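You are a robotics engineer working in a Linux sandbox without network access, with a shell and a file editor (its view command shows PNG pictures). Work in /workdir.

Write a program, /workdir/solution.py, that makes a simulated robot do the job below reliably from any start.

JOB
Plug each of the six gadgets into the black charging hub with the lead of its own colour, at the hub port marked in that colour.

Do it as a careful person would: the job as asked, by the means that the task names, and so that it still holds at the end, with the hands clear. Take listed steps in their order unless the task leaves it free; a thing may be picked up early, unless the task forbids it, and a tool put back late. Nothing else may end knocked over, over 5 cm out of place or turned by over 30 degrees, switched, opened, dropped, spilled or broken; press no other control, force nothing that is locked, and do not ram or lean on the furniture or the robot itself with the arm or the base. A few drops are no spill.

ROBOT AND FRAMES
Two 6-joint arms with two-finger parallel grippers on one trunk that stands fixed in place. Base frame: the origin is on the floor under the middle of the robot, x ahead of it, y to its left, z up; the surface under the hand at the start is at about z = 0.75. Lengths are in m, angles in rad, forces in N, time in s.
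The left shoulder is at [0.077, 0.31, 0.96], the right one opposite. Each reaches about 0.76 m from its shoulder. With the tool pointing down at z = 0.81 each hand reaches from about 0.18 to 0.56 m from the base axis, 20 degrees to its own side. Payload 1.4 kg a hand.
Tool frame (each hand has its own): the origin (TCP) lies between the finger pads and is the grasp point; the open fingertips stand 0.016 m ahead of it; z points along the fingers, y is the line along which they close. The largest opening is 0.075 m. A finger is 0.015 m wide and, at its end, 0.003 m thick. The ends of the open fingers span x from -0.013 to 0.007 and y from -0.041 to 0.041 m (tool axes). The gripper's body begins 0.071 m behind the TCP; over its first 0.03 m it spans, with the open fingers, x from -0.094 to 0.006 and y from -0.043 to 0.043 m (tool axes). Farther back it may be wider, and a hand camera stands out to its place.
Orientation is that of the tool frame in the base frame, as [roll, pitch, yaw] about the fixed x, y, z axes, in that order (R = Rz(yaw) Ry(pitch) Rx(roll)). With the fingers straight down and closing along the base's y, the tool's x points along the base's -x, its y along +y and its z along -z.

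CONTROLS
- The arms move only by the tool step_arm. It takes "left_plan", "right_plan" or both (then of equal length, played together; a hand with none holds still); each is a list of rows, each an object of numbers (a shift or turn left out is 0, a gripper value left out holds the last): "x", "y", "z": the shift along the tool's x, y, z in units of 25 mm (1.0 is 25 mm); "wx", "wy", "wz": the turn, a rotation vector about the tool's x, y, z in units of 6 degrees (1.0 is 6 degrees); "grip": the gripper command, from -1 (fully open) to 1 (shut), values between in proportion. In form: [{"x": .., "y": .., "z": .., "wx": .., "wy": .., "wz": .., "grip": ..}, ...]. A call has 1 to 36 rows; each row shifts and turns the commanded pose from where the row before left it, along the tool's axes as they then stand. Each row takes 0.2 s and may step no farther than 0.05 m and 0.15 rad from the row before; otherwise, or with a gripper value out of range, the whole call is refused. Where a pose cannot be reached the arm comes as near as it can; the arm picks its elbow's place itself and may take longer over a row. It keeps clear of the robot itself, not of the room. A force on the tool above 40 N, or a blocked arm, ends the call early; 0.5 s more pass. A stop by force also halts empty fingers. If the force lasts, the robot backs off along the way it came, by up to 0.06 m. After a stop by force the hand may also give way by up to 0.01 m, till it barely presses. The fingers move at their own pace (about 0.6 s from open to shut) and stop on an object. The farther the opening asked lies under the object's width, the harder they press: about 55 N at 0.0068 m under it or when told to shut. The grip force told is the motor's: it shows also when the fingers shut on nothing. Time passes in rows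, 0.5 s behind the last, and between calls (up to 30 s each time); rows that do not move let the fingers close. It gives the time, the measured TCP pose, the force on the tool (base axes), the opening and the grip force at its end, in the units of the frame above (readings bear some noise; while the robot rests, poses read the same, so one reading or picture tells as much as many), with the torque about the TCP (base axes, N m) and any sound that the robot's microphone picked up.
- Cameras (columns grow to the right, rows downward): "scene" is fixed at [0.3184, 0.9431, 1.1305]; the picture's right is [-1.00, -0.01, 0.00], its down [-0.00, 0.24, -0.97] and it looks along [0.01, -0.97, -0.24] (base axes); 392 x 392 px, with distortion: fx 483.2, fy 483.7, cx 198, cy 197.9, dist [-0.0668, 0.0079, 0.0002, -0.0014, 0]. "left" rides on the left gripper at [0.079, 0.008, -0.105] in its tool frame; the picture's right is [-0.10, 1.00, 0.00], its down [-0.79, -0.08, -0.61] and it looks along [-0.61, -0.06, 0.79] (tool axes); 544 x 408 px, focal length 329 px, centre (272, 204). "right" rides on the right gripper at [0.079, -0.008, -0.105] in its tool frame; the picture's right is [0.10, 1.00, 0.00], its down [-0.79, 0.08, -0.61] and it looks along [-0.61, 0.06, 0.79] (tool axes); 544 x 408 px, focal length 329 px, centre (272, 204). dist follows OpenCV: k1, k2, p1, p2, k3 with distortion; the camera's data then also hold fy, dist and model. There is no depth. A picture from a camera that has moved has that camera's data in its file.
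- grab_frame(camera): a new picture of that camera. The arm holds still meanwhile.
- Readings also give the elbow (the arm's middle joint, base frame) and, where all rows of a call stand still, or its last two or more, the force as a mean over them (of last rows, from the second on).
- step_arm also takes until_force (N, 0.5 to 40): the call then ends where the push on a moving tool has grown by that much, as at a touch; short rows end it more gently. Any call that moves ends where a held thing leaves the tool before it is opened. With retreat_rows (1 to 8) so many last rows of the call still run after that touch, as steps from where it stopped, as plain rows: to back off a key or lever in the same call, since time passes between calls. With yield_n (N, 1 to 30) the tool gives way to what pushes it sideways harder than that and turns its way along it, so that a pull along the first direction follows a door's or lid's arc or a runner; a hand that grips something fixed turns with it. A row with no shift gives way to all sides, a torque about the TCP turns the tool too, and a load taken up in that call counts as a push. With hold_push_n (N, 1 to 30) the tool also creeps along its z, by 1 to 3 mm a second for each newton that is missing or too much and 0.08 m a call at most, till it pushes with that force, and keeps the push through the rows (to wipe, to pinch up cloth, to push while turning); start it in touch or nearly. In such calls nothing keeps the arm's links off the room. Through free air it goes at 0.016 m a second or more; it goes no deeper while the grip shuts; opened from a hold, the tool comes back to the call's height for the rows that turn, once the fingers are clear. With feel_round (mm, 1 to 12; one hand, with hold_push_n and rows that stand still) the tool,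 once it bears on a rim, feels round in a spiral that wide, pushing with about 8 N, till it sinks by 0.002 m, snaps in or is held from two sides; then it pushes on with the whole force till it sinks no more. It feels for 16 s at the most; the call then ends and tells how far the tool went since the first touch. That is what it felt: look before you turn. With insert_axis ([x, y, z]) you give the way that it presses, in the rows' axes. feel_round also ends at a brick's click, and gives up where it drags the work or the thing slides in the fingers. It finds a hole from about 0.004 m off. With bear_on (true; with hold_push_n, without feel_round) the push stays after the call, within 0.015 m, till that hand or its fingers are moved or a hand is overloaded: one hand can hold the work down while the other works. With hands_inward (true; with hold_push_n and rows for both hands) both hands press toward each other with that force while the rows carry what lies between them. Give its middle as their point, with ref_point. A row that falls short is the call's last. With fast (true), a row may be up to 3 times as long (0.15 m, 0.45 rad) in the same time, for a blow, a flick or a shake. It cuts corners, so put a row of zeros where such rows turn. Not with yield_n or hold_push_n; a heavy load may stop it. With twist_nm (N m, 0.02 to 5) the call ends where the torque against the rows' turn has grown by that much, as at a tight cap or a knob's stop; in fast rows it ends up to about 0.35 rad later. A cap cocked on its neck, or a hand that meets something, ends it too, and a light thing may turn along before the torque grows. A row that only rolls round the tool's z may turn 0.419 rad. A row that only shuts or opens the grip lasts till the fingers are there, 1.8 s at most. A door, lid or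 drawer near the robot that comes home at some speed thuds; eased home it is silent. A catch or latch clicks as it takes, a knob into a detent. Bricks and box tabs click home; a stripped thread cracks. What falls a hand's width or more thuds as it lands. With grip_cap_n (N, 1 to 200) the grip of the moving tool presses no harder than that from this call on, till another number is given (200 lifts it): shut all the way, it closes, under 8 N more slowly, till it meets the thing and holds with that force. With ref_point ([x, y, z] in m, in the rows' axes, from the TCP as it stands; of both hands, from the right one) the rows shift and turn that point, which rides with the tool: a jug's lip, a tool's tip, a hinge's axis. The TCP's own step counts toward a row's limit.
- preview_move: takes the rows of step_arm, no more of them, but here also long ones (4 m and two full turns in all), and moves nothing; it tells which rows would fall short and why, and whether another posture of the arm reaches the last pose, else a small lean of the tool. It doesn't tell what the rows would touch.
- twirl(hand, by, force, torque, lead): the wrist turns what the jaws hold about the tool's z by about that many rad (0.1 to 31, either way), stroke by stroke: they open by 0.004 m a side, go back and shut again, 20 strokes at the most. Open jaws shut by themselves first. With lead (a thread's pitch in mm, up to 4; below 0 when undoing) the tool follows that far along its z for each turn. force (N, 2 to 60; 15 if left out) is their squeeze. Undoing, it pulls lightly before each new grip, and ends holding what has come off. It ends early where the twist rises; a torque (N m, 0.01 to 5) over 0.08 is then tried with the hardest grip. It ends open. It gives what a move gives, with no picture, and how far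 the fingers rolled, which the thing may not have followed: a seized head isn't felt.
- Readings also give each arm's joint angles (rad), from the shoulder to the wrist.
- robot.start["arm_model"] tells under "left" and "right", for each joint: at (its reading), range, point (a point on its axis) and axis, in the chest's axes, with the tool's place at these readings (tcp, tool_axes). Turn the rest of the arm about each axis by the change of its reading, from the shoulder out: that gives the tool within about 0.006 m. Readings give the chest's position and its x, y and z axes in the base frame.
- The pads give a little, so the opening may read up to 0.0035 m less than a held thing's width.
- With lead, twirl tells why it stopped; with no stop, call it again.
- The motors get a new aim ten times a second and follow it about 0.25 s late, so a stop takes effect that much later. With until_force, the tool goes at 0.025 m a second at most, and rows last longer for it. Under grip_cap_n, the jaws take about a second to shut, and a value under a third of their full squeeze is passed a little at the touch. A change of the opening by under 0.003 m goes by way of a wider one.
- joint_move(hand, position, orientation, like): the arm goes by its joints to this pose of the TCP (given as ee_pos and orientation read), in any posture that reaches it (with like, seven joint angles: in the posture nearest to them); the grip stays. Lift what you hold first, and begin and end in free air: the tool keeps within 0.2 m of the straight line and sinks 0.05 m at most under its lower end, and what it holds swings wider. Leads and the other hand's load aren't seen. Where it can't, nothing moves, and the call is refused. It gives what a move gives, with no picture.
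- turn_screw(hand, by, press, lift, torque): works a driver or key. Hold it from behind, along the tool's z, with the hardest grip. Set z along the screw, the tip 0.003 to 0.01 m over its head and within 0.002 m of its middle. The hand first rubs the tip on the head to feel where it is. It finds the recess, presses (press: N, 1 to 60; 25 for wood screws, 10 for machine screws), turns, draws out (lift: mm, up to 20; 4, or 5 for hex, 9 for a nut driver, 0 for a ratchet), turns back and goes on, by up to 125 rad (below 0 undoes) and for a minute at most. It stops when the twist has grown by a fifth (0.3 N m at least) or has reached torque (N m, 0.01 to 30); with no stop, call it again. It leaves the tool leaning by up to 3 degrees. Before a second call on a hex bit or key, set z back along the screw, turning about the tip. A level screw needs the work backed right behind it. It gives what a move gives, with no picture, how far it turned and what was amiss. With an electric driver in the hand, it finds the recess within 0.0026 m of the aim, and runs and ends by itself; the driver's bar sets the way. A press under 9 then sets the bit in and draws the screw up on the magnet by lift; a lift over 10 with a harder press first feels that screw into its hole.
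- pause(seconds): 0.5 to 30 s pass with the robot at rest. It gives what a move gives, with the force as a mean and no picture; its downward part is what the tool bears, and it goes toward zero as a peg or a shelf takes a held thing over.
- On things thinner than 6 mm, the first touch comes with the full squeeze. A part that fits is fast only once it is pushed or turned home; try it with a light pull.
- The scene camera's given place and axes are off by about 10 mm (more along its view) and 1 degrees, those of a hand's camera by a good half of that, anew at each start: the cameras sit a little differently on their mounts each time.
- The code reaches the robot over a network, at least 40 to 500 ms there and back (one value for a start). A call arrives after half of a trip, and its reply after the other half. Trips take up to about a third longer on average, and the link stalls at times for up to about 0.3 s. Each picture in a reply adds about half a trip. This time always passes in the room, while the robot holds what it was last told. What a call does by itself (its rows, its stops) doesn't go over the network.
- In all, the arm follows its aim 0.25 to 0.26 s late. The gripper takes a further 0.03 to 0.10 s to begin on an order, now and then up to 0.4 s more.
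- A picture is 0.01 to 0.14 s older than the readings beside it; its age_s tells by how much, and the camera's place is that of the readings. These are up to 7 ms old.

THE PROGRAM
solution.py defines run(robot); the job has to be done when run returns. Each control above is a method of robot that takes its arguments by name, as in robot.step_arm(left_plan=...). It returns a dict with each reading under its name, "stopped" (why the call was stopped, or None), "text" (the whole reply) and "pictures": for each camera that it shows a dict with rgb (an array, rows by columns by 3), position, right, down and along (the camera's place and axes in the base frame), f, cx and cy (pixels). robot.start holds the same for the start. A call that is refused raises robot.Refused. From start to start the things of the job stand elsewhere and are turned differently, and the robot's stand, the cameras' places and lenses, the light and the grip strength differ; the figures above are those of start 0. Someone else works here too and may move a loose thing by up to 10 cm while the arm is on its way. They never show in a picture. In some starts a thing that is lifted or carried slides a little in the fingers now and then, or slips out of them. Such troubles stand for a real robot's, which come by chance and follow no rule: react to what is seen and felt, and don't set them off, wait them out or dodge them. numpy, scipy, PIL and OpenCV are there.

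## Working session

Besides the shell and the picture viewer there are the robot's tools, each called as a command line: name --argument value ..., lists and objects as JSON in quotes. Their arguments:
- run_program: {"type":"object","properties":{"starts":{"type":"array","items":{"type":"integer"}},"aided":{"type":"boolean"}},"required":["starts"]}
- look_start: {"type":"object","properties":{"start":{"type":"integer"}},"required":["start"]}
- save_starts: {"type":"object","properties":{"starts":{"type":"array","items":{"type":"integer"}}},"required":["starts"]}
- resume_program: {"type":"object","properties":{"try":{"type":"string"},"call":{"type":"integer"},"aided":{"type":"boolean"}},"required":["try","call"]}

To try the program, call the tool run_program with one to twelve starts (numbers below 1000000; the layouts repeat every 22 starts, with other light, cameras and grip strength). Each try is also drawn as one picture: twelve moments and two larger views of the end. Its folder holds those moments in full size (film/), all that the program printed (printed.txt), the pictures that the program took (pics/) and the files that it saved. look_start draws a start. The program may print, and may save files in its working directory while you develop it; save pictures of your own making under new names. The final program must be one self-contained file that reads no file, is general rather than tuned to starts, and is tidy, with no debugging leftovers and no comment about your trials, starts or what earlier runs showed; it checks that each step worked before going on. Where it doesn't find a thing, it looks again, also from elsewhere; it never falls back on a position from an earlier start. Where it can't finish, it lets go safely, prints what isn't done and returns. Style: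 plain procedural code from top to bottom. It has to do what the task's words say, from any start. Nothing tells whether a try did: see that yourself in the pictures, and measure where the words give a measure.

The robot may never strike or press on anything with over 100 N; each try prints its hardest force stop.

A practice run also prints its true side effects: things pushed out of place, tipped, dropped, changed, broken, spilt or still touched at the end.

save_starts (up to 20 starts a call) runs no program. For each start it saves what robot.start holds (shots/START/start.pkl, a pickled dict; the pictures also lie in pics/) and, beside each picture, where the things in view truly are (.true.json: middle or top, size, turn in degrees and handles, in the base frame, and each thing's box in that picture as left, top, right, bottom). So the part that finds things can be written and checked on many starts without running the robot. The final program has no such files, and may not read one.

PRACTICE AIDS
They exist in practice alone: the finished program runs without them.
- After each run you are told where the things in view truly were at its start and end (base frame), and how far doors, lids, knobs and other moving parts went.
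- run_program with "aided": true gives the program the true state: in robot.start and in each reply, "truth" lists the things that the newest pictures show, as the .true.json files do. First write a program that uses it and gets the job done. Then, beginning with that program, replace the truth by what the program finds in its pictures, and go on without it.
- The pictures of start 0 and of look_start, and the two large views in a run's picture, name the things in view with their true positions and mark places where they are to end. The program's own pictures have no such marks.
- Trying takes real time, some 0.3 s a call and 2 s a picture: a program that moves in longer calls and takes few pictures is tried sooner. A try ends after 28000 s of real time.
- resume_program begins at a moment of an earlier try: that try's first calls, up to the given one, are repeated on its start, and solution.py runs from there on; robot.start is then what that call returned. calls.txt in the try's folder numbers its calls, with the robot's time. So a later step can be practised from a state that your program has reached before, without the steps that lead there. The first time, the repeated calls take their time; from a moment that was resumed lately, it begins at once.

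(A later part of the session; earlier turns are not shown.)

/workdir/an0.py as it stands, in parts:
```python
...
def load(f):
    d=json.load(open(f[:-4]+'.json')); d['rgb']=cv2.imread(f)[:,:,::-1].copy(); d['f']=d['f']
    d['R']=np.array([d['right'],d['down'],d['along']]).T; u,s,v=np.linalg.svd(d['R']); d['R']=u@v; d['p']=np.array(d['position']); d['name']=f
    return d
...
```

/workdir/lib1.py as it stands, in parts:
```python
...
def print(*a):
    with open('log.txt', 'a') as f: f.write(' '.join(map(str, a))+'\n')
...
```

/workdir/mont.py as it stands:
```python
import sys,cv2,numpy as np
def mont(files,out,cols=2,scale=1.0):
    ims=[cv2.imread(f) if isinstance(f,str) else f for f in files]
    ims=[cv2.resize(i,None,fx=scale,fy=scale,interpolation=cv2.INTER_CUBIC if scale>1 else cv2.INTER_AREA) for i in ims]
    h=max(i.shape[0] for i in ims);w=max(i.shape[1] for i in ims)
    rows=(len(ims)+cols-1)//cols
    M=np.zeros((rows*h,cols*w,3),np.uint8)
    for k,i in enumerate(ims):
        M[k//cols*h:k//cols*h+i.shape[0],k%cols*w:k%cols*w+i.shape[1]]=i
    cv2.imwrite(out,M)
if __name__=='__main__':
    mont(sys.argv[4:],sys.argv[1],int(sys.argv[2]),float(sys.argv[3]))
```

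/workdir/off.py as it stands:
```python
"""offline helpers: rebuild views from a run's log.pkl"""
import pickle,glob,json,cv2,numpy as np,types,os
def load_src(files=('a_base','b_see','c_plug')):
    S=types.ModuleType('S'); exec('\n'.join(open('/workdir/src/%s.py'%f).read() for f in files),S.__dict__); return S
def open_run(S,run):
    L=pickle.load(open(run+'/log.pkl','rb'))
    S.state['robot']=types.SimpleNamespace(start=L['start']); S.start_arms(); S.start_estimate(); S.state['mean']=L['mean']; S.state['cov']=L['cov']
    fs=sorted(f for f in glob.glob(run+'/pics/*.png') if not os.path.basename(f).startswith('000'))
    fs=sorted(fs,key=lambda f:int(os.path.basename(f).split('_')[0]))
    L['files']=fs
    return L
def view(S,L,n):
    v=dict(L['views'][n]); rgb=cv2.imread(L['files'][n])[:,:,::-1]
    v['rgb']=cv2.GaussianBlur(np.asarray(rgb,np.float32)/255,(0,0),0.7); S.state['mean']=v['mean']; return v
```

```bash
cd /workdir && cat ev.py && cat fo.py
```

```text
import sys,glob,cv2,numpy as np,math,pickle
from hv import *
from multiprocessing import Pool
cv2.setNumThreads(1)
base=S.plug_mask
def white(k):
    def f(view,colour):
        _,s,b=cv2.split(cv2.cvtColor(view['rgb'],cv2.COLOR_RGB2HSV))
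        around=cv2.morphologyEx(cv2.medianBlur(s,5),cv2.MORPH_CLOSE,np.ones((51,51))); pale=s<np.minimum(0.65*around,0.3)
        if k==0: return pale&(b>0.2)
        if k==1: return pale&(b>0.14)
        if k==2:
            m=view['rgb'].min(2); loc=cv2.medianBlur((np.clip(m,0,1)*255).astype(np.uint8),71)/255
            return pale&((b>0.2)|(m>np.maximum(1.2*loc,0.1)))
        if k==3:
            top=cv2.dilate(cv2.morphologyEx(b*pale,cv2.MORPH_OPEN,np.ones((5,5))),np.ones((25,25)))
            return pale&(b>np.where(top>0.24,0.1,0.2))
    return f
def one(run):
    L=open_run(S,run); out=[]; V=L['views']
    first=next(v['n'] for v in V if v['plugs'])
    for v in V:
        n=v['n']; jobs=[]
        if n+1<len(V) and 'lifted' in V[n+1] and V[n+1]['name'][0] in ('white','red'): jobs.append(('pick',V[n+1]['name'][0],V[n+1]['name']))
        if n+2<len(V) and 'lifted' in V[n+2] and V[n+2]['name'][0] in ('white','red') and 'empty' in v: jobs.append(('find',V[n+2]['name'][0],V[n+2]['name']))
        if n<first and 'empty' in v: jobs+=[('search',c,None) for c in ('white','red')]
        for kind,c,name in jobs:
            w=balanced(S,L,n); S.state['mean']=v['mean']; P=V[max(n+1,first)]['plugs']; res=[]
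            for k in range(4):
                S.plug_mask=white(k) if c=='white' else base; S.HUES['red']=(-20,12+1.5*k,0.33)
                ss=S.loose_plugs(w,c)
                true=[S.best_fit(s) for s in ss if name and S.apart(s['hub'][1],P[name])<0.012]
                false=[S.best_fit(s) for s in ss if min(S.apart(s['hub'][1],P[c,e]) for e in S.BODY)>0.014]
                res.append((max(true,default=0),max(false,default=0)))
            out.append((kind,c,run[5:],n,res))
    return out
with Pool(4) as P: R=sum(P.map(one,sorted(glob.glob('runs/019_*')+glob.glob('runs/02[014]_*'))),[])
pickle.dump(R,open('ev.pkl','wb'))
np.set_printoptions(precision=2,suppress=True,linewidth=200)
for c in ('white','red'):
    for kind in ('pick','find','search'):
        r=[x for x in R if x[:2]==(kind,c)]; A=np.array([x[4] for x in r])
        print(c,kind,len(r),'mean',A[:,:,0].mean(0),'lowest',*np.sort(A[:,:,0],axis=0)[[0,1,3,8]],'false',(A[:,:,1]>0).sum(0),(A[:,:,1]>0.8).sum(0))
import sys,glob,cv2,numpy as np,math
from hv import *
from multiprocessing import Pool
def one(run):
    L=open_run(S,run); out=[]
    for v in L['views']:
        if 'lifted' in v:
            w=balanced(S,L,v['n']); S.state['mean']=v['mean']; o=S.held_pixels(w,v['name'],v['lifted'])
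            f,c=max((S.colour_mask(w['rgb'],c)[o].mean()/(0.15 if c=='white' else 0.09),c) for c in S.COLOURS if c!=v['name'][0])
            out.append((round(f,2),c,run[5:],v['n'],v['tag']))
    return out
with Pool(6) as P: R=sum(P.map(one,sorted(glob.glob('runs/02[012]_*'))),[])
print(len(R))
for r in sorted(R)[-12:]: print(*r)
```

```bash
cd /workdir && python3 -c "
import pickle
R=pickle.load(open('ev.pkl','rb'))
for x in R:
    if x[0]=='pick' and x[4][2][0]<0.8: print(x)
"; cat hv.py; cat src/a_base.py
```

```text
('pick', 'red', '020_start138', 63, [(0, 0), (np.float64(0.9467920267593759), 0), (0, 0), (0, 0)])
('pick', 'white', '020_start141', 71, [(np.float64(0.6896107835006272), 0), (np.float64(0.9128215292459478), 0), (np.float64(0.7946343452630843), 0), (np.float64(0.9756438873626374), 0)])
('pick', 'red', '021_start200', 57, [(0, 0), (0, 0), (0, 0), (np.float64(0.9772618105786618), 0)])
('pick', 'white', '021_start200', 76, [(np.float64(0.9301348846230726), 0), (np.float64(0.9757225422762125), 0), (0, 0), (0, 0)])
('pick', 'red', '021_start208', 57, [(0, 0), (0, 0), (0, 0), (np.float64(0.9922850249663914), 0)])
('pick', 'red', '021_start210', 57, [(0, 0), (0, 0), (0, 0), (0, 0)])
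('pick', 'red', '021_start211', 57, [(0, 0), (0, 0), (0, 0), (np.float64(0.972000015261273), 0)])
('pick', 'red', '021_start214', 68, [(0, 0), (0, 0), (0, 0), (0, 0)])
('pick', 'red', '021_start215', 63, [(np.float64(0.950466441270187), 0), (np.float64(0.9739921468710226), 0), (0, 0), (np.float64(0.9921946049878606), 0)])
('pick', 'red', '021_start217', 66, [(0, 0), (0, 0), (0, 0), (0, 0)])
('pick', 'red', '024_start316', 70, [(np.float64(0.8937999706792125), 0), (np.float64(0.9295696252781497), 0), (0, 0), (0, 0)])
('pick', 'red', '024_start319', 62, [(0, 0), (0, 0), (0, 0), (np.float64(0.9887471613349131), 0)])
('pick', 'red', '024_start321', 62, [(0, np.float64(0.9026852777924969)), (0, np.float64(0.9636564171122994)), (0, np.float64(0.9800797961229947)), (0, 0)])
('pick', 'red', '024_start321', 69, [(np.float64(0.8505041188390773), 0), (np.float64(0.8974449322162128), 0), (0, 0), (0, 0)])
('pick', 'red', '024_start324', 65, [(0, 0), (np.float64(0.9659908064809758), 0), (0, 0), (np.float64(0.986521322202166), 0)])
('pick', 'white', '024_start324', 87, [(np.float64(0.6536473342939482), 0), (np.float64(0.9108039300057372), 0), (np.float64(0.7817134627636981), 0), (np.float64(0.9815847426210987), 0)])
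('pick', 'white', '024_start324', 92, [(0, 0), (np.float64(0.9757824869284137), 0), (0, 0), (0, 0)])
('pick', 'red', '024_start325', 62, [(0, 0), (0, 0), (0, 0), (np.float64(0.9820039987875396), 0)])
('pick', 'red', '024_start327', 69, [(np.float64(0.8357868091523414), 0), (np.float64(0.8931904689239827), 0), (0, 0), (0, 0)])
('pick', 'red', '024_start327', 74, [(np.float64(0.8017019400783757), 0), (np.float64(0.8573427663373386), 0), (0, 0), (np.float64(0.9308911427661958), 0)])
"""show held views: python3 hv.py out run:n ..."""
import sys,cv2,numpy as np
from off import *
from mont import mont
S=load_src()
def balanced(S,L,n):
    hand=L['views'][n]['hand']
    key=('bal',hand)
    if key not in L:
        meds=[]
        for k,v in enumerate(L['views'][:24]):
            if v['hand']==hand and v['reply'][hand+'_grip_width']<0.04 and not v.get('tag'):
                r=view(S,L,k)['rgb']; meds.append(np.median(r[:len(r)//3],axis=(0,1)))
        L[key]=S.BOARD/np.median(meds,axis=0)
    v=view(S,L,n); v['rgb']=(v['rgb']*L[key]).astype(np.float32); return v
def tile(S,v,poses,half=60,sc=3):
    cam=S.mount_pose(v); c=S.project(v,cam,[0.005,0,0.0025]).round().astype(int)
    m=S.colour_mask(v['rgb'],v['name'][0])
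    out=[]
    for im in ((np.clip(v['rgb'][:,:,::-1]*1.5,0,1)*255).astype(np.uint8),np.dstack([m*150]*3).astype(np.uint8)):
        big=cv2.resize(im[c[1]-half:c[1]+half,c[0]-half*2//3:c[0]+half*2//3],None,fx=sc,fy=sc,interpolation=cv2.INTER_CUBIC)
        for pose,col in zip(poses,((255,255,0),(0,255,255))):
            if pose is None or len(out)==0: continue
            for part in S.plug_shape(v['name'][1])[:2]:
                pts=((S.project(v,cam,S.carried(pose,part))-(c[0]-half*2//3,c[1]-half)+0.5)*sc-0.5)*16
                cv2.polylines(big,[cv2.convexHull(pts.round().astype(np.int32))],True,col,1,cv2.LINE_AA,4)
        out.append(big[::-1,::-1])
    return np.hstack(out)
if __name__=='__main__':
    T=[]
    for a in sys.argv[2:]:
        run,n=a.split(':'); L=open_run(S,'runs/'+run); v=balanced(S,L,int(n))
        t=tile(S,v,[v['guess'],v['held']]).copy(); cv2.putText(t,a,(3,14),0,.5,(255,255,255)); T.append(t)
    while len(T)%3: T.append(T[0]*0)
    cv2.imwrite(sys.argv[1],np.vstack([np.hstack(T[i:i+3]) for i in range(0,len(T),3)]))
"""Plug six gadgets into the charging hub, each with the lead and at the port of its colour.

Places are given in the rack's frame: x = 0 in the face that holds the sockets (x points into them),
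y along that face, z = 0 on the board. A hand's pose is that of its "grip": the point between the lowest
corners of the fingertips, with x along a plug that it holds. A plug and its socket share one name,
(colour, "hub") or (colour, "gadget").
"""
import functools
import itertools
import math

import cv2
import numpy as np
from numpy.linalg import inv, norm
from scipy import ndimage
from scipy.spatial.transform import Rotation

# Arms
SIDE = {"right": -1, "left": 1}
JOINTS = [0, 1, 3, 4, 5, 6]
STIFFNESS = np.array([80.0, 80, 80, 10, 10, 10])            # N m per rad
FRICTION = np.array([3, 8, 8, 6, 5, 4]) * 1e-3              # rad by which a moving joint trails its aim
BACKLASH = np.array([2.3, 0.5, 0.1, 0.1, 1.0, 0.6]) * 1e-3  # rad by which a link trails its motor
TILT = math.radians(30)                                     # the fingers lean forward by this much
FINGERTIP = (0.007, 0.0, 0.016)                             # the grip's origin in the tool frame
WIDEST = 0.075
EMPTY = 0.007                                               # jaws that close farther than this hold no plug

# Plugs and sockets
BOARD = (0.33, 0.25, 0.19)                                  # pictures are balanced so that the board has this colour
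HUES = {"red": (-20, 12, 0.33), "yellow": (39, 70, 0.42), "green": (72, 175, 0.17),
        "blue": (190, 240, 0.23), "purple": (248, 330, 0.17)}  # lowest and highest hue, least saturation
COLOURS = [*HUES, "white"]
NAMES = [(colour, end) for colour in COLOURS for end in ("hub", "gadget")]
BODY = {"hub": (0.024, 0.016, 0.009), "gadget": (0.024, 0.012, 0.009)}
PORT_HEIGHT = 0.038
SEATED = -0.012                                             # x of the middle of a plug that is home
PINCH = 0.010                                               # the grip lies this far behind a plug's middle
CARRY = 0.068                                               # height of the grip on its way across
LEAD = 0.42                                                 # length of a lead from tip to tip
BESIDE = 0.038                                              # how far apart the two plugs of a lead are laid
ROOM = 0.03                                                 # what the fingers need to either side of a plug

state = {}       # the robot, its last reply, the working hand and the estimate
arms = {}        # per hand: commanded pose, joint angles, backlash, sag and the board's colour in its camera
sockets = set()  # the sockets that have been found
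plugs = {}       # per name: the pose at which the plug was last seen or left
seated = set()   # the plugs that have snapped in
pile = []        # the leads that have been moved, the uppermost last
setbacks = []    # a plug's name for each time that it had to be laid down and taken anew


# ---------------------------------------------------------------- geometry

def frame(place=(0, 0, 0), turn=(0, 0, 0)):
    pose = np.eye(4)
    pose[:3, :3] = cv2.Rodrigues(np.array(turn, float))[0]
    pose[:3, 3] = place
    return pose


def level(x, y, z, yaw=0.0, dip=0.0):
    """A pose that heads along yaw and dips its nose by dip."""
    return frame((x, y, z), (0, 0, yaw)) @ frame(turn=(0, dip, 0))


def heading(pose):
    return math.atan2(pose[1, 0], pose[0, 0])


def carried(pose, points):
    return np.asarray(points) @ pose[:3, :3].T + pose[:3, 3]


def apart(first, second):
    return norm(first[:2, 3] - second[:2, 3])


def gap(goal, pose):
    """Shift and rotation vector from pose to goal."""
    return np.r_[goal[:3, 3] - pose[:3, 3], Rotation.from_matrix(goal[:3, :3] @ pose[:3, :3].T).as_rotvec()]


def from_axes(place, axes):
    return frame(place, Rotation.from_matrix(np.array(axes).T).as_rotvec())


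GRIP = frame(FINGERTIP, (0, TILT - math.pi, 0))


# ---------------------------------------------------------------- the estimate of arms and rack

def start_estimate():
    """Set up one Gaussian estimate of each arm's errors, the rack's pose and the sockets' places."""
    parts = {"rack": ([0.5, 0, 0.765, 0], [0.1, 1e-5, 0.015, 0.15])}
    for hand in SIDE:
        parts[hand, "zero"] = ([0] * 6, [0.015] * 3 + [0.05] * 3)
        parts[hand, "wobble"] = ([0] * 6, [1e-6] * 6)
        parts[hand, "flex"] = ([0, 0.03, 0, 0, 0, 0], [0.02] * 3 + [0.05] * 3)
        parts[hand, "base"] = ([0] * 6, [0.01, 0.005, 0.005, 0.005, 0.005, 0.001])
        parts[hand, "camera"] = ([0] * 6, [0.007] * 3 + [0.009] * 3)
    for name in NAMES:
        parts[name] = ([0, 0, PORT_HEIGHT], [0.0004, 0.5, 0.0002])
    ends = np.cumsum([len(mean) for mean, _ in parts.values()])
    state["slot"] = {key: slice(end - len(parts[key][0]), end) for key, end in zip(parts, ends)}
    state["mean"] = np.concatenate([mean for mean, _ in parts.values()]).astype(float)
    state["cov"] = np.diag(np.concatenate([spread for _, spread in parts.values()]) ** 2)


def value(key, mean=None):
    return (state["mean"] if mean is None else mean)[state["slot"][key]]


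def correct(misfit, prior=None, rounds=3):
    """Iterated Kalman step. misfit(mean) is in units of its noise; large entries count less."""
    before, cov = prior or (state["mean"], state["cov"])
    mean = state["mean"]
    for _ in range(rounds):
        error = misfit(mean)
        slope = np.array([misfit(mean + step) - error for step in 1e-6 * np.eye(len(mean))]).T * 1e6
        surprise = error + slope @ (before - mean)
        noise = np.ones(len(error))
        for _ in range(5):
            gain = np.linalg.solve(slope @ cov @ slope.T + np.diag(noise), slope @ cov).T
            noise = 1 + ((surprise - slope @ gain @ surprise) / 2) ** 2
        mean = before - gain @ surprise
    cov = cov - gain @ slope @ cov
    state["mean"], state["cov"] = mean, (cov + cov.T) / 2


def doubt(key, spread, forget=False):
    """Let a part of the estimate drift by spread; with forget it begins again from zero."""
    slot = state["slot"][key]
    if forget:
        state["mean"][slot] = state["cov"][slot] = state["cov"][:, slot] = 0
    state["cov"][slot, slot] += np.diag(np.square(spread))


# ---------------------------------------------------------------- arm model

def forward(hand, angles):
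    """Tool pose in the base frame and its Jacobian, as the motors reckon them."""
    model = state["robot"].start["arm_model"][hand]
    pose, points, axes = arms[hand]["chest"], [], []
    for joint, angle in zip(JOINTS, angles):
        point, axis = np.array(model["point"][joint]), np.array(model["axis"][joint])
        points.append(carried(pose, point))
        axes.append(pose[:3, :3] @ axis)
        step = frame(turn=axis * (angle - model["at"][joint]))
        step[:3, 3] = point - step[:3, :3] @ point
        pose = pose @ step
    pose = pose @ arms[hand]["tool"]
    return pose, np.hstack([np.cross(axes, pose[:3, 3] - np.array(points)), axes]).T


def rack_pose(mean=None):
    return level(*value("rack", mean))


def link_angles(hand):
    return arms[hand]["angles"] - arms[hand]["play"]


def grip_pose(hand, angles=None, mean=None):
    """Where the grip truly is at these link angles (by default the present ones)."""
    angles = link_angles(hand) if angles is None else angles
    droop = -value((hand, "flex"), mean) * forward(hand, angles)[1][2]
    tool = forward(hand, angles + value((hand, "zero"), mean) + value((hand, "wobble"), mean) + droop)[0]
    return frame(*value((hand, "base"), mean).reshape(2, 3)) @ inv(rack_pose(mean)) @ tool @ GRIP


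def solve(hand, goal, pose_at, angles):
    """The angles at which pose_at(angles) is goal (base frame), and whether the arm has room there."""
    for _ in range(25):
        error = gap(goal, pose_at(angles))
        if norm(error) < 1e-5:
            break
        jacobian = forward(hand, angles)[1]
        step = np.linalg.solve(jacobian.T @ jacobian + 1e-5 * np.eye(6), jacobian.T @ error)
        angles = angles + step / max(1, norm(step) / 0.4)
    low, high = np.array(state["robot"].start["arm_model"][hand]["range"])[JOINTS].T
    return angles, norm(error) < 1e-3 and angles[2] > 0.5 and min(*(angles - low), *(high - angles)) > 0.08


def angles_for(hand, goal):
    rack = rack_pose()
    return solve(hand, rack @ goal, lambda angles: rack @ grip_pose(hand, angles), np.array([0, 0.6, 1.9, 0.1, 1.57, 0]))


def reaches(hand, *goals):
    return all(angles_for(hand, goal)[1] for goal in goals)


# ---------------------------------------------------------------- moving

def read_pose(hand):
    reply = state["reply"]
    return frame(reply[hand + "_ee_pos"], Rotation.from_euler("xyz", reply[hand + "_orientation"]).as_rotvec())


def start_arms():
    start = state["reply"] = state["robot"].start
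    for hand in SIDE:
        model = start["arm_model"][hand]
        arms[hand] = {"chest": from_axes(start["chest position"], start["chest axes"]),
                      "tool": from_axes(model["tcp"], model["tool_axes"]),
                      "aim": read_pose(hand), "angles": np.array(model["at"])[JOINTS],
                      "play": np.zeros(6), "sag": np.zeros(6), "board": []}


def drive(hand, aims, opening=None, stride=0.04):
    """Lead the commanded tool pose through aims. Tells whether the arm went unhindered."""
    arm, rows = arms[hand], []
    for aim in aims:
        first, way = arm["aim"], gap(aim, arm["aim"])
        length = max(norm(way[:3]), norm(way[3:]) * 0.3, 1e-6)
        parts = list(np.linspace(0, 1, math.ceil(length / stride) + 1))
        while aim is aims[-1] and (1 - parts[-2]) * length > 0.0025:  # ease out, or the arm swings past
            parts.insert(-1, 1 - 0.35 * (1 - parts[-2]))
        for part in parts[1:]:
            pose = frame(turn=way[3:] * part) @ first
            pose[:3, 3] = first[:3, 3] + way[:3] * part
            step = gap(inv(arm["aim"]) @ pose, np.eye(4)) / np.repeat([0.025, math.radians(6)], 3)
            rows.append(dict(zip(("x", "y", "z", "wx", "wy", "wz"), step.tolist())))
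            arm["aim"] = pose
    if opening is not None:
        rows[0]["grip"] = 1 - 2 * opening / WIDEST
    for first in range(0, len(rows), 36):
        reply = state["reply"] = state["robot"].step_arm(**{hand + "_plan": rows[first:first + 36]})
        state["snapped"] = state.get("snapped") or "snap" in reply["text"]
        hindered = bool(reply["stopped"]) or "out of reach" in reply["text"]
        if hindered:
            arm["aim"] = read_pose(hand)
            break
    angles = np.array(reply[hand + "_joint angles"])[JOINTS]
    angles = solve(hand, read_pose(hand), lambda at: forward(hand, at)[0], angles)[0]
    arm["play"] = np.clip(arm["play"] + angles - arm["angles"], -BACKLASH, BACKLASH)
    arm["angles"] = angles
    return not hindered


def move(hand, *goals, opening=None, stride=0.04, forces=()):
    """Take the grip through goals, allowing for the joints' friction and sag, and for the force to exert at each."""
    arm, aims, angles = arms[hand], [], link_angles(hand)
    for goal, force in itertools.zip_longest(goals, forces, fillvalue=(0, 0, 0)):
        before, angles = angles, angles_for(hand, goal)[0]
        if norm(gap(goal, grip_pose(hand, angles))) > 0.01:
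            return False
        way = np.clip((angles - before) / 0.002, -1, 1)
        motors = angles + way * BACKLASH
        load = forward(hand, angles)[1][:3].T @ rack_pose()[:3, :3] @ force / STIFFNESS
        aims.append(forward(hand, motors + way * FRICTION + arm["sag"] + load)[0])
    free = drive(hand, aims, opening, stride)
    if free and not forces:
        arm["sag"] += 0.5 * np.clip(motors - arm["angles"], -0.03, 0.03)
    return free


def press(hand, goal, *forces, stride=0.02):
    return move(hand, *[goal] * len(forces), stride=stride, forces=forces)


def set_jaws(hand, opening):
    drive(hand, [arms[hand]["aim"]], opening)
    return state["reply"][hand + "_grip_width"]


def park(hand):
    move(hand, inv(rack_pose()) @ level(0.34, 0.42 * SIDE[hand], 0.97))


def hand_on_side(goal):
    return "left" if (rack_pose() @ goal)[1, 3] > 0 else "right"


def travel(hand, goal, opening=None):
    """Clear the other hand away, then go up, across and down to goal."""
    if state.get("working", hand) != hand:
        park(state["working"])
    state["working"] = hand
    way = [frame((0, 0, CARRY - pose[2, 3])) @ pose for pose in (grip_pose(hand), goal) if pose[2, 3] < CARRY - 0.008]
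    return move(hand, *way, goal, opening=opening)
```

```bash
cd /workdir && cat src/b_see.py src/c_plug.py
```

```text
# ---------------------------------------------------------------- pictures

def look(hand, at_board=False):
    """Take a picture and keep with it all that tells where it was taken from."""
    picture = state["robot"].grab_frame(camera=hand)["pictures"][hand]
    camera = from_axes(picture["position"], [picture["right"], picture["down"], picture["along"]])
    rgb = cv2.GaussianBlur(np.asarray(picture["rgb"], np.float32) / 255, (0, 0), 0.7)
    if at_board:
        arms[hand]["board"].append(np.median(rgb[:len(rgb) // 3], axis=(0, 1)))
    rgb *= BOARD / np.median(arms[hand]["board"] or [BOARD], axis=0)
    return {"hand": hand, "rgb": rgb, "angles": link_angles(hand), "mount": inv(read_pose(hand) @ GRIP) @ camera,
            "f": picture["f"], "centre": np.array([picture["cx"], picture["cy"]]) - 0.5}


def mount_pose(view, mean=None):
    return view["mount"] @ frame(*value((view["hand"], "camera"), mean).reshape(2, 3))


def camera_pose(view, mean=None):
    return grip_pose(view["hand"], view["angles"], mean) @ mount_pose(view, mean)


def project(view, camera, points):
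    local = (np.asarray(points) - camera[:3, 3]) @ camera[:3, :3]
    return local[..., :2] / np.maximum(local[..., 2:], 0.01) * view["f"] + view["centre"]


def sample(image, pixels):
    return cv2.remap(image.astype(np.float32), pixels.astype(np.float32), None, cv2.INTER_LINEAR)


def lattice(middle, across, down, columns, rows):
    """Points of a plane, so many steps to either side of its middle."""
    row, column = np.mgrid[-rows:rows + 1, -columns:columns + 1]
    return np.array(middle) + column[..., None] * np.array(across) + row[..., None] * np.array(down)


def disc(size):
    return cv2.getStructuringElement(cv2.MORPH_ELLIPSE, (size, size))


def colour_mask(rgb, colour, dimmest_white=0.2):
    hue, saturation, brightness = cv2.split(cv2.cvtColor(rgb, cv2.COLOR_RGB2HSV))
    if colour == "white":
        return (saturation < 0.3) & (rgb.min(2) > dimmest_white)
    low, high, least = HUES[colour]
    return ((hue - low) % 360 < high - low) & (saturation > least) & (brightness > 0.06)


def colour_strength(rgb, colour):
    return rgb.min(2) if colour == "white" else np.ptp(rgb, axis=2)


# ---------------------------------------------------------------- fingertips and sockets

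def fingertip_misfit(view):
    """Find the open fingertips against a light ground; they tell where the camera sits on the hand."""
    tips, pixels = [(0, side * (WIDEST / 2 + 0.0015), 0) for side in (-1, 1)], []
    for tip in tips:
        grid = project(view, view["mount"], lattice(tip, (0, 1e-4, 0), (-0.5e-4, 0, -0.87e-4), 280, 280))
        grey = sample(view["rgb"].mean(2), grid)
        dark, light = np.percentile(grey, [1, 80])
        patches, _ = ndimage.label(grey < (dark + light) / 2)
        if light < 1.6 * dark or not patches[0].any():
            return None
        finger = patches == np.bincount(patches[0][patches[0] > 0]).argmax()
        end = np.flatnonzero(finger.sum(1) > 12).max(initial=0)
        if not 20 < end < 550 or finger[end - 20].sum() > 90:
            return None
        pixels.append(grid[end, round(np.flatnonzero(finger[end - 4]).mean())])
    return lambda mean: (project(view, mount_pose(view, mean), tips) - pixels).ravel() / 0.25


def dark_holes(view):
    """(name, pixel) of each small dark patch that one of the six colours surrounds."""
    found, brightness = [], view["rgb"].max(2)
    for colour in COLOURS:
        mask = colour_mask(view["rgb"], colour)
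        strength = colour_strength(view["rgb"], colour) * mask
        patches, _ = ndimage.label(strength <= 0.62 * cv2.morphologyEx(strength, cv2.MORPH_CLOSE, disc(25)))
        for number, box in enumerate(ndimage.find_objects(patches), 1):
            height, width = patches[box].shape
            box = tuple(slice(max(side.start - 4, 0), side.stop + 4) for side in box)
            hole = (patches[box] == number).astype(np.uint8)
            if not (3 <= height <= 30 and 5 <= width <= 55) or hole.shape != (height + 8, width + 8):
                continue
            ring = cv2.dilate(hole, disc(7)) > cv2.dilate(hole, disc(3))
            dark = np.percentile(brightness[box][hole > 0], 30) < 0.75 * np.median(brightness[box][ring])
            if hole.sum() < max(15, 0.5 * height * width) or mask[box][ring].mean() < 0.93 or not dark:
                continue
            row, column = np.add(ndimage.center_of_mass(hole), (box[0].start, box[1].start))
            beside = mask[round(row), np.clip(np.round(column + width * np.r_[-1.4:-0.8:0.05, 0.8:1.4:0.05]), 0, mask.shape[1] - 1).astype(int)]
            found.append(((colour, "gadget" if beside.mean() > 0.95 else "hub"), np.array([column, row])))
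    return found


def socket_row(view):
    """The largest set of holes, each of another name, that lie on one line across the picture."""
    holes, best = dark_holes(view), {}
    for (_, first), (_, second) in itertools.combinations(holes, 2):
        run, rise = second - first
        if abs(run) > max(25, 2 * abs(rise)):
            row = {name: pixel for name, pixel in holes if abs((pixel - first) @ (rise / run, -1)) < 1.5}
            best = max(best, row, key=len)
    return best if len(best) >= 3 else {}


def match_socket(view, name):
    """Pixel of an empty socket near where it is expected, or None."""
    grid = project(view, camera_pose(view), lattice(value(name), (0, 2e-4, 0), (0, 0, 2e-4), 70, 52))
    if grid.min() < 0 or (grid.max((0, 1)) > view["rgb"].shape[1::-1]).any():
        return None
    strength = colour_strength(sample(view["rgb"], grid), name[0])
    up, across = np.abs(np.mgrid[-27:28, -45:46]) * 0.2
    shapes = [(across > 7.2) | (up > 3.4)] if name[1] == "hub" else [(across > 5.4) | (up > 2.5), np.hypot(across, up) > 3.9]
    fits = [cv2.matchTemplate(strength, cv2.GaussianBlur(shape.astype(np.float32), (0, 0), 3), cv2.TM_CCOEFF_NORMED)
            for shape in shapes]
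    _, fit, _, (column, row) = cv2.minMaxLoc(np.max(fits, axis=0))
    return grid[row + 27, column + 45] if fit > 0.85 and 0 < row < 50 and 0 < column < 50 else None


def socket_misfit(view, seen):
    pixels = np.array(list(seen.values()))
    return lambda mean: (project(view, camera_pose(view, mean), [value(name, mean) for name in seen]) - pixels).ravel() / 0.4


def along_rack(count, margin):
    """Values of y spread evenly between the outermost sockets."""
    places = [value(name)[1] for name in sockets]
    return np.linspace(min(places) + margin, max(places) - margin, count) if places else []


def look_and_correct(hand):
    """Take a picture and let the empty sockets in it correct the estimate."""
    view = look(hand)
    doubt((hand, "wobble"), [0.0015] * 6, forget=True)
    view["empty"] = {name: pixel for name in sockets if (pixel := match_socket(view, name)) is not None}
    if view["empty"]:
        correct(socket_misfit(view, view["empty"]), rounds=1)
    return view


def survey():
    """Look along the rack with each hand: finds the sockets and calibrates arms and cameras on them."""
    prior, misfits = (state["mean"].copy(), state["cov"].copy()), []

    def take_in(misfit):
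        misfits.append(misfit)
        correct(lambda mean: np.concatenate([each(mean) for each in misfits]), prior, rounds=2)

    def station(hand, goal):
        if reaches(hand, goal) and travel(hand, goal, opening=0.02):
            view = look(hand, at_board=True)
            seen = socket_row(view)
            if seen:
                take_in(socket_misfit(view, seen))
                sockets.update(seen)

    state["working"] = "left"
    for hand, side in SIDE.items():
        for y, dip in ((0.33, -0.5), (0.2, -0.7), (0.45, -0.6), (0.45, 0.4)):
            travel(hand, inv(rack_pose()) @ level(0.43, side * y, 1.02, 0, dip), opening=WIDEST)
            misfit = fingertip_misfit(look(hand))
            if misfit:
                take_in(misfit)
                break
        for x, y, z in ((-0.14, 0.08, 0.145), (-0.1, -0.04, 0.11), (-0.08, 0.16, 0.1), (-0.08, 0.3, 0.1)):
            station(hand, level(x, side * y, z))
        end = max((side * value(name)[1] for name in sockets), default=0.3) - 0.04
        for x, part, z, yaw, dip in ((-0.04, 1, 0.07, 0, 0), (-0.07, 0.8, 0.09, -0.5, 0), (-0.06, 0.6, 0.14, 0, 0.4),
                                     (-0.04, 0.5, 0.07, 0, 0), (-0.07, 0.3, 0.09, 0.5, 0), (-0.04, 0, 0.07, 0, 0)):
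            station(hand, level(x, side * end * part, z, side * yaw, dip))


# ---------------------------------------------------------------- finding plugs

@functools.lru_cache(None)
def plug_shape(end):
    """Corner points of a plug's convex parts: rounded body, sleeve and the first bit of its lead."""
    corners = np.array(list(itertools.product((-1, 1), repeat=3)))
    body = np.vstack([corners * (np.array(BODY[end]) / 2 - 0.001 * (1 - axis)) for axis in np.eye(3)])
    rings = [[(x, radius * math.cos(turn), radius * math.sin(turn)) for turn in np.arange(10) * math.pi / 5]
             for x, radius in ((-0.012, 0.0033), (-0.021, 0.0023), (-0.021, 0.0017), (-0.034, 0.0017))]
    return body, np.vstack(rings[:2]), np.vstack(rings[2:])


def outline_scorer(view, camera, mask, near):
    """A function that counts the pixels on the mask less those off it within a shape's outline."""
    middle = project(view, camera, near)
    half = round(2 * view["f"] * 0.045 / norm(near - camera[:3, 3]))
    votes = sample(mask * 2.0 - 1, lattice(middle, (0.5, 0), (0, 0.5), half, half))

    def score(pose, parts):
        outline = np.zeros(votes.shape, np.float32)
        for part in parts:
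            points = ((project(view, camera, carried(pose, part)) - middle) * 2 + half) * 16
            cv2.fillConvexPoly(outline, cv2.convexHull(points.round().astype(np.int32)), 1, shift=4)
        return float(np.vdot(outline, votes)) / 4, float(outline.sum()) / 4

    return score


def climb(merit):
    """The three numbers, of about unit size, with the highest merit."""
    best, top = np.zeros(3), merit(np.zeros(3))
    steps = np.array([step for step in itertools.product((0, 1, -1), repeat=3) if 0 < np.abs(step).sum() < 3])
    for size in (1, 0.4, 0.15):
        for _ in range(12):
            merits = [merit(best + size * step) for step in steps]
            if max(merits) <= top:
                break
            best, top = best + size * steps[np.argmax(merits)], max(merits)
    return best


def plug_mask(view, colour):
    """The pixels of a lead on the board. White counts only where it stands out, as the board's sheen is pale too."""
    if colour != "white":
        return colour_mask(view["rgb"], colour)
    _, saturation, brightness = cv2.split(cv2.cvtColor(view["rgb"], cv2.COLOR_RGB2HSV))
    around = cv2.morphologyEx(cv2.medianBlur(saturation, 5), cv2.MORPH_CLOSE, np.ones((51, 51)))
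    return (saturation < np.minimum(0.65 * around, 0.3)) & (brightness > 0.2)


def loose_plugs(view, colour):
    """What looks like a plug of this colour lying before the rack; each as {end: (fit, pose)}."""
    camera, mask = camera_pose(view), plug_mask(view, colour)
    ahead = grip_pose(view["hand"], view["angles"])[1, 3]
    ground = lattice((-0.2, ahead, 0.0045), (0.001, 0, 0), (0, 0.001, 0), 185, 150)
    width = cv2.distanceTransform((sample(mask, project(view, camera, ground)) > 0.5).astype(np.uint8), cv2.DIST_L2, 5)
    cores = (width > 5) & (norm(ground - camera[:3, 3], axis=2) < 2.6 * camera[2, 3])
    patches, count = ndimage.label(ndimage.binary_dilation(cores, iterations=2))
    sightings = []
    for number in range(1, count + 1):
        core = ground[cores & (patches == number)]
        x, y, _ = middle = core.mean(0)
        if len(core) > 900 or abs(y - ahead) > 0.13:
            continue
        score, tries = outline_scorer(view, camera, mask, middle), []
        for end, roll in itertools.product(BODY, (0, math.pi / 2)):
            def pose_at(change, yaw):
                return level(x + 0.002 * change[0], y + 0.002 * change[1], BODY[end][1 if roll else 2] / 2,
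                             yaw + 0.15 * change[2]) @ frame(turn=(roll, 0, 0))

            yaw = max(np.arange(24) * math.pi / 12, key=lambda yaw: score(pose_at(np.zeros(3), yaw), plug_shape(end)))
            for yaw in (yaw, yaw + math.pi):
                pose = pose_at(climb(lambda change: score(pose_at(change, yaw), plug_shape(end))[0]), yaw)
                votes, area = score(pose, plug_shape(end))
                unusual = 0.06 * (1 - pose[0, 0]) + 0.03 * roll  # most plugs lie flat and face the rack
                tries.append((votes - unusual * area, area, end, pose))
        tries.sort(key=lambda attempt: attempt[0])
        most, area = tries[-1][:2]
        if most > 0.6 * area:
            sightings.append({end: (votes / area, pose) for votes, _, end, pose in tries})
    return distinct(sightings)


def best_fit(sighting):
    return max(fit for fit, _ in sighting.values())


def distinct(sightings):
    """Of the sightings of one place, keep the best."""
    sightings = sorted(sightings, key=best_fit, reverse=True)
    return [sighting for count, sighting in enumerate(sightings)
            if all(apart(sighting["hub"][1], earlier["hub"][1]) > 0.011 for earlier in sightings[:count])]


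def recognise(colour, sightings):
    """Tell a lead's loose plugs apart by shape and last place; notes their poses and gives their names."""
    def merit(name, sighting):
        if sighting is None:
            return 0.35
        fit, pose = sighting[name[1]]
        return fit - 3 * min(apart(pose, plugs.get(name, pose)), 0.05)

    names = [(colour, end) for end in BODY if (colour, end) not in seated]
    best = max(itertools.permutations(sightings + [None, None], len(names)), key=lambda order: sum(map(merit, names, order)))
    seen = {name: sighting[name[1]][1] for name, sighting in zip(names, best) if sighting}
    plugs.update(seen)
    return set(seen)


def search(colours, first_y):
    """Look over the board, from first_y outwards, till the loose plugs of these leads are found. Gives their names."""
    wanted = {name for name in NAMES if name[0] in colours} - seated
    sightings = {colour: [] for colour in colours}
    stops = sorted(along_rack(6, 0.025), key=lambda y: abs(y - first_y))
    for (x, dip), y in itertools.product(((-0.115, 0.2), (-0.21, 0.4), (-0.07, 0.5)), stops):
        goal = level(x, y, 0.1, 0, dip)
        if travel(hand_on_side(goal), goal, opening=0.02):
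            view = look_and_correct(hand_on_side(goal))
            sightings = {colour: distinct(earlier + loose_plugs(view, colour)) for colour, earlier in sightings.items()}
        if all(sum(best_fit(each) > 0.75 for each in sightings[colour]) >= sum(name[0] == colour for name in wanted)
               for colour in colours):
            break
    return set().union(*(recognise(colour, sightings[colour]) for colour in colours))


def find(hand, name):
    """Look for a plug where it was last, else all over the board. Gives the names of the plugs seen."""
    x, y = plugs[name][:2, 3]
    goal = level(x - 0.045, y, 0.075, 0, 0.1)
    hand = hand if reaches(hand, goal) else hand_on_side(goal)
    travel(hand, goal, opening=BODY[name[1]][1] + 0.012)
    seen = recognise(name[0], loose_plugs(look_and_correct(hand), name[0]))
    return seen if name in seen else search([name[0]], y)


def held_pixels(view, name, held):
    """The pixels that a plug's body covers at this pose in the grip."""
    body = project(view, mount_pose(view), carried(held, plug_shape(name[1])[0])).round().astype(np.int32)
    return cv2.fillConvexPoly(np.zeros(view["rgb"].shape[:2], np.uint8), cv2.convexHull(body), 1) > 0


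def held_pose(view, name, guess):
    """The pose of a plug in the grip, from its outline between the fingers; None if it hangs askew."""
    dimmest_white = 0.6 * np.median(view["rgb"].min(2)[held_pixels(view, name, guess)])
    mask = ndimage.binary_closing(colour_mask(view["rgb"], name[0], dimmest_white), np.ones((7, 1)))
    score, parts = outline_scorer(view, mount_pose(view), mask, guess[:3, 3]), plug_shape(name[1])[:2]

    def pose_at(change):
        return frame((0.0015 * change[0], 0, 0.001 * change[1])) @ guess @ frame(turn=(0, 0.03 * change[2], 0))

    pose = pose_at(climb(lambda change: score(pose_at(change), parts)[0] - 30 * math.sqrt(1 + change @ change)))
    votes, area = score(pose, parts)
    if votes < 0.3 * area:
        return guess
    return pose if abs(pose[2, 0]) < 0.2 and pose[0, 3] > 0.002 else None


def fouled(view, name, held):
    """Whether another lead has come up with a held plug and lies across it."""
    body = held_pixels(view, name, held)
    return any(colour_mask(view["rgb"], colour)[body].mean() > (0.15 if colour == "white" else 0.09)
               for colour in COLOURS if colour != name[0])
```

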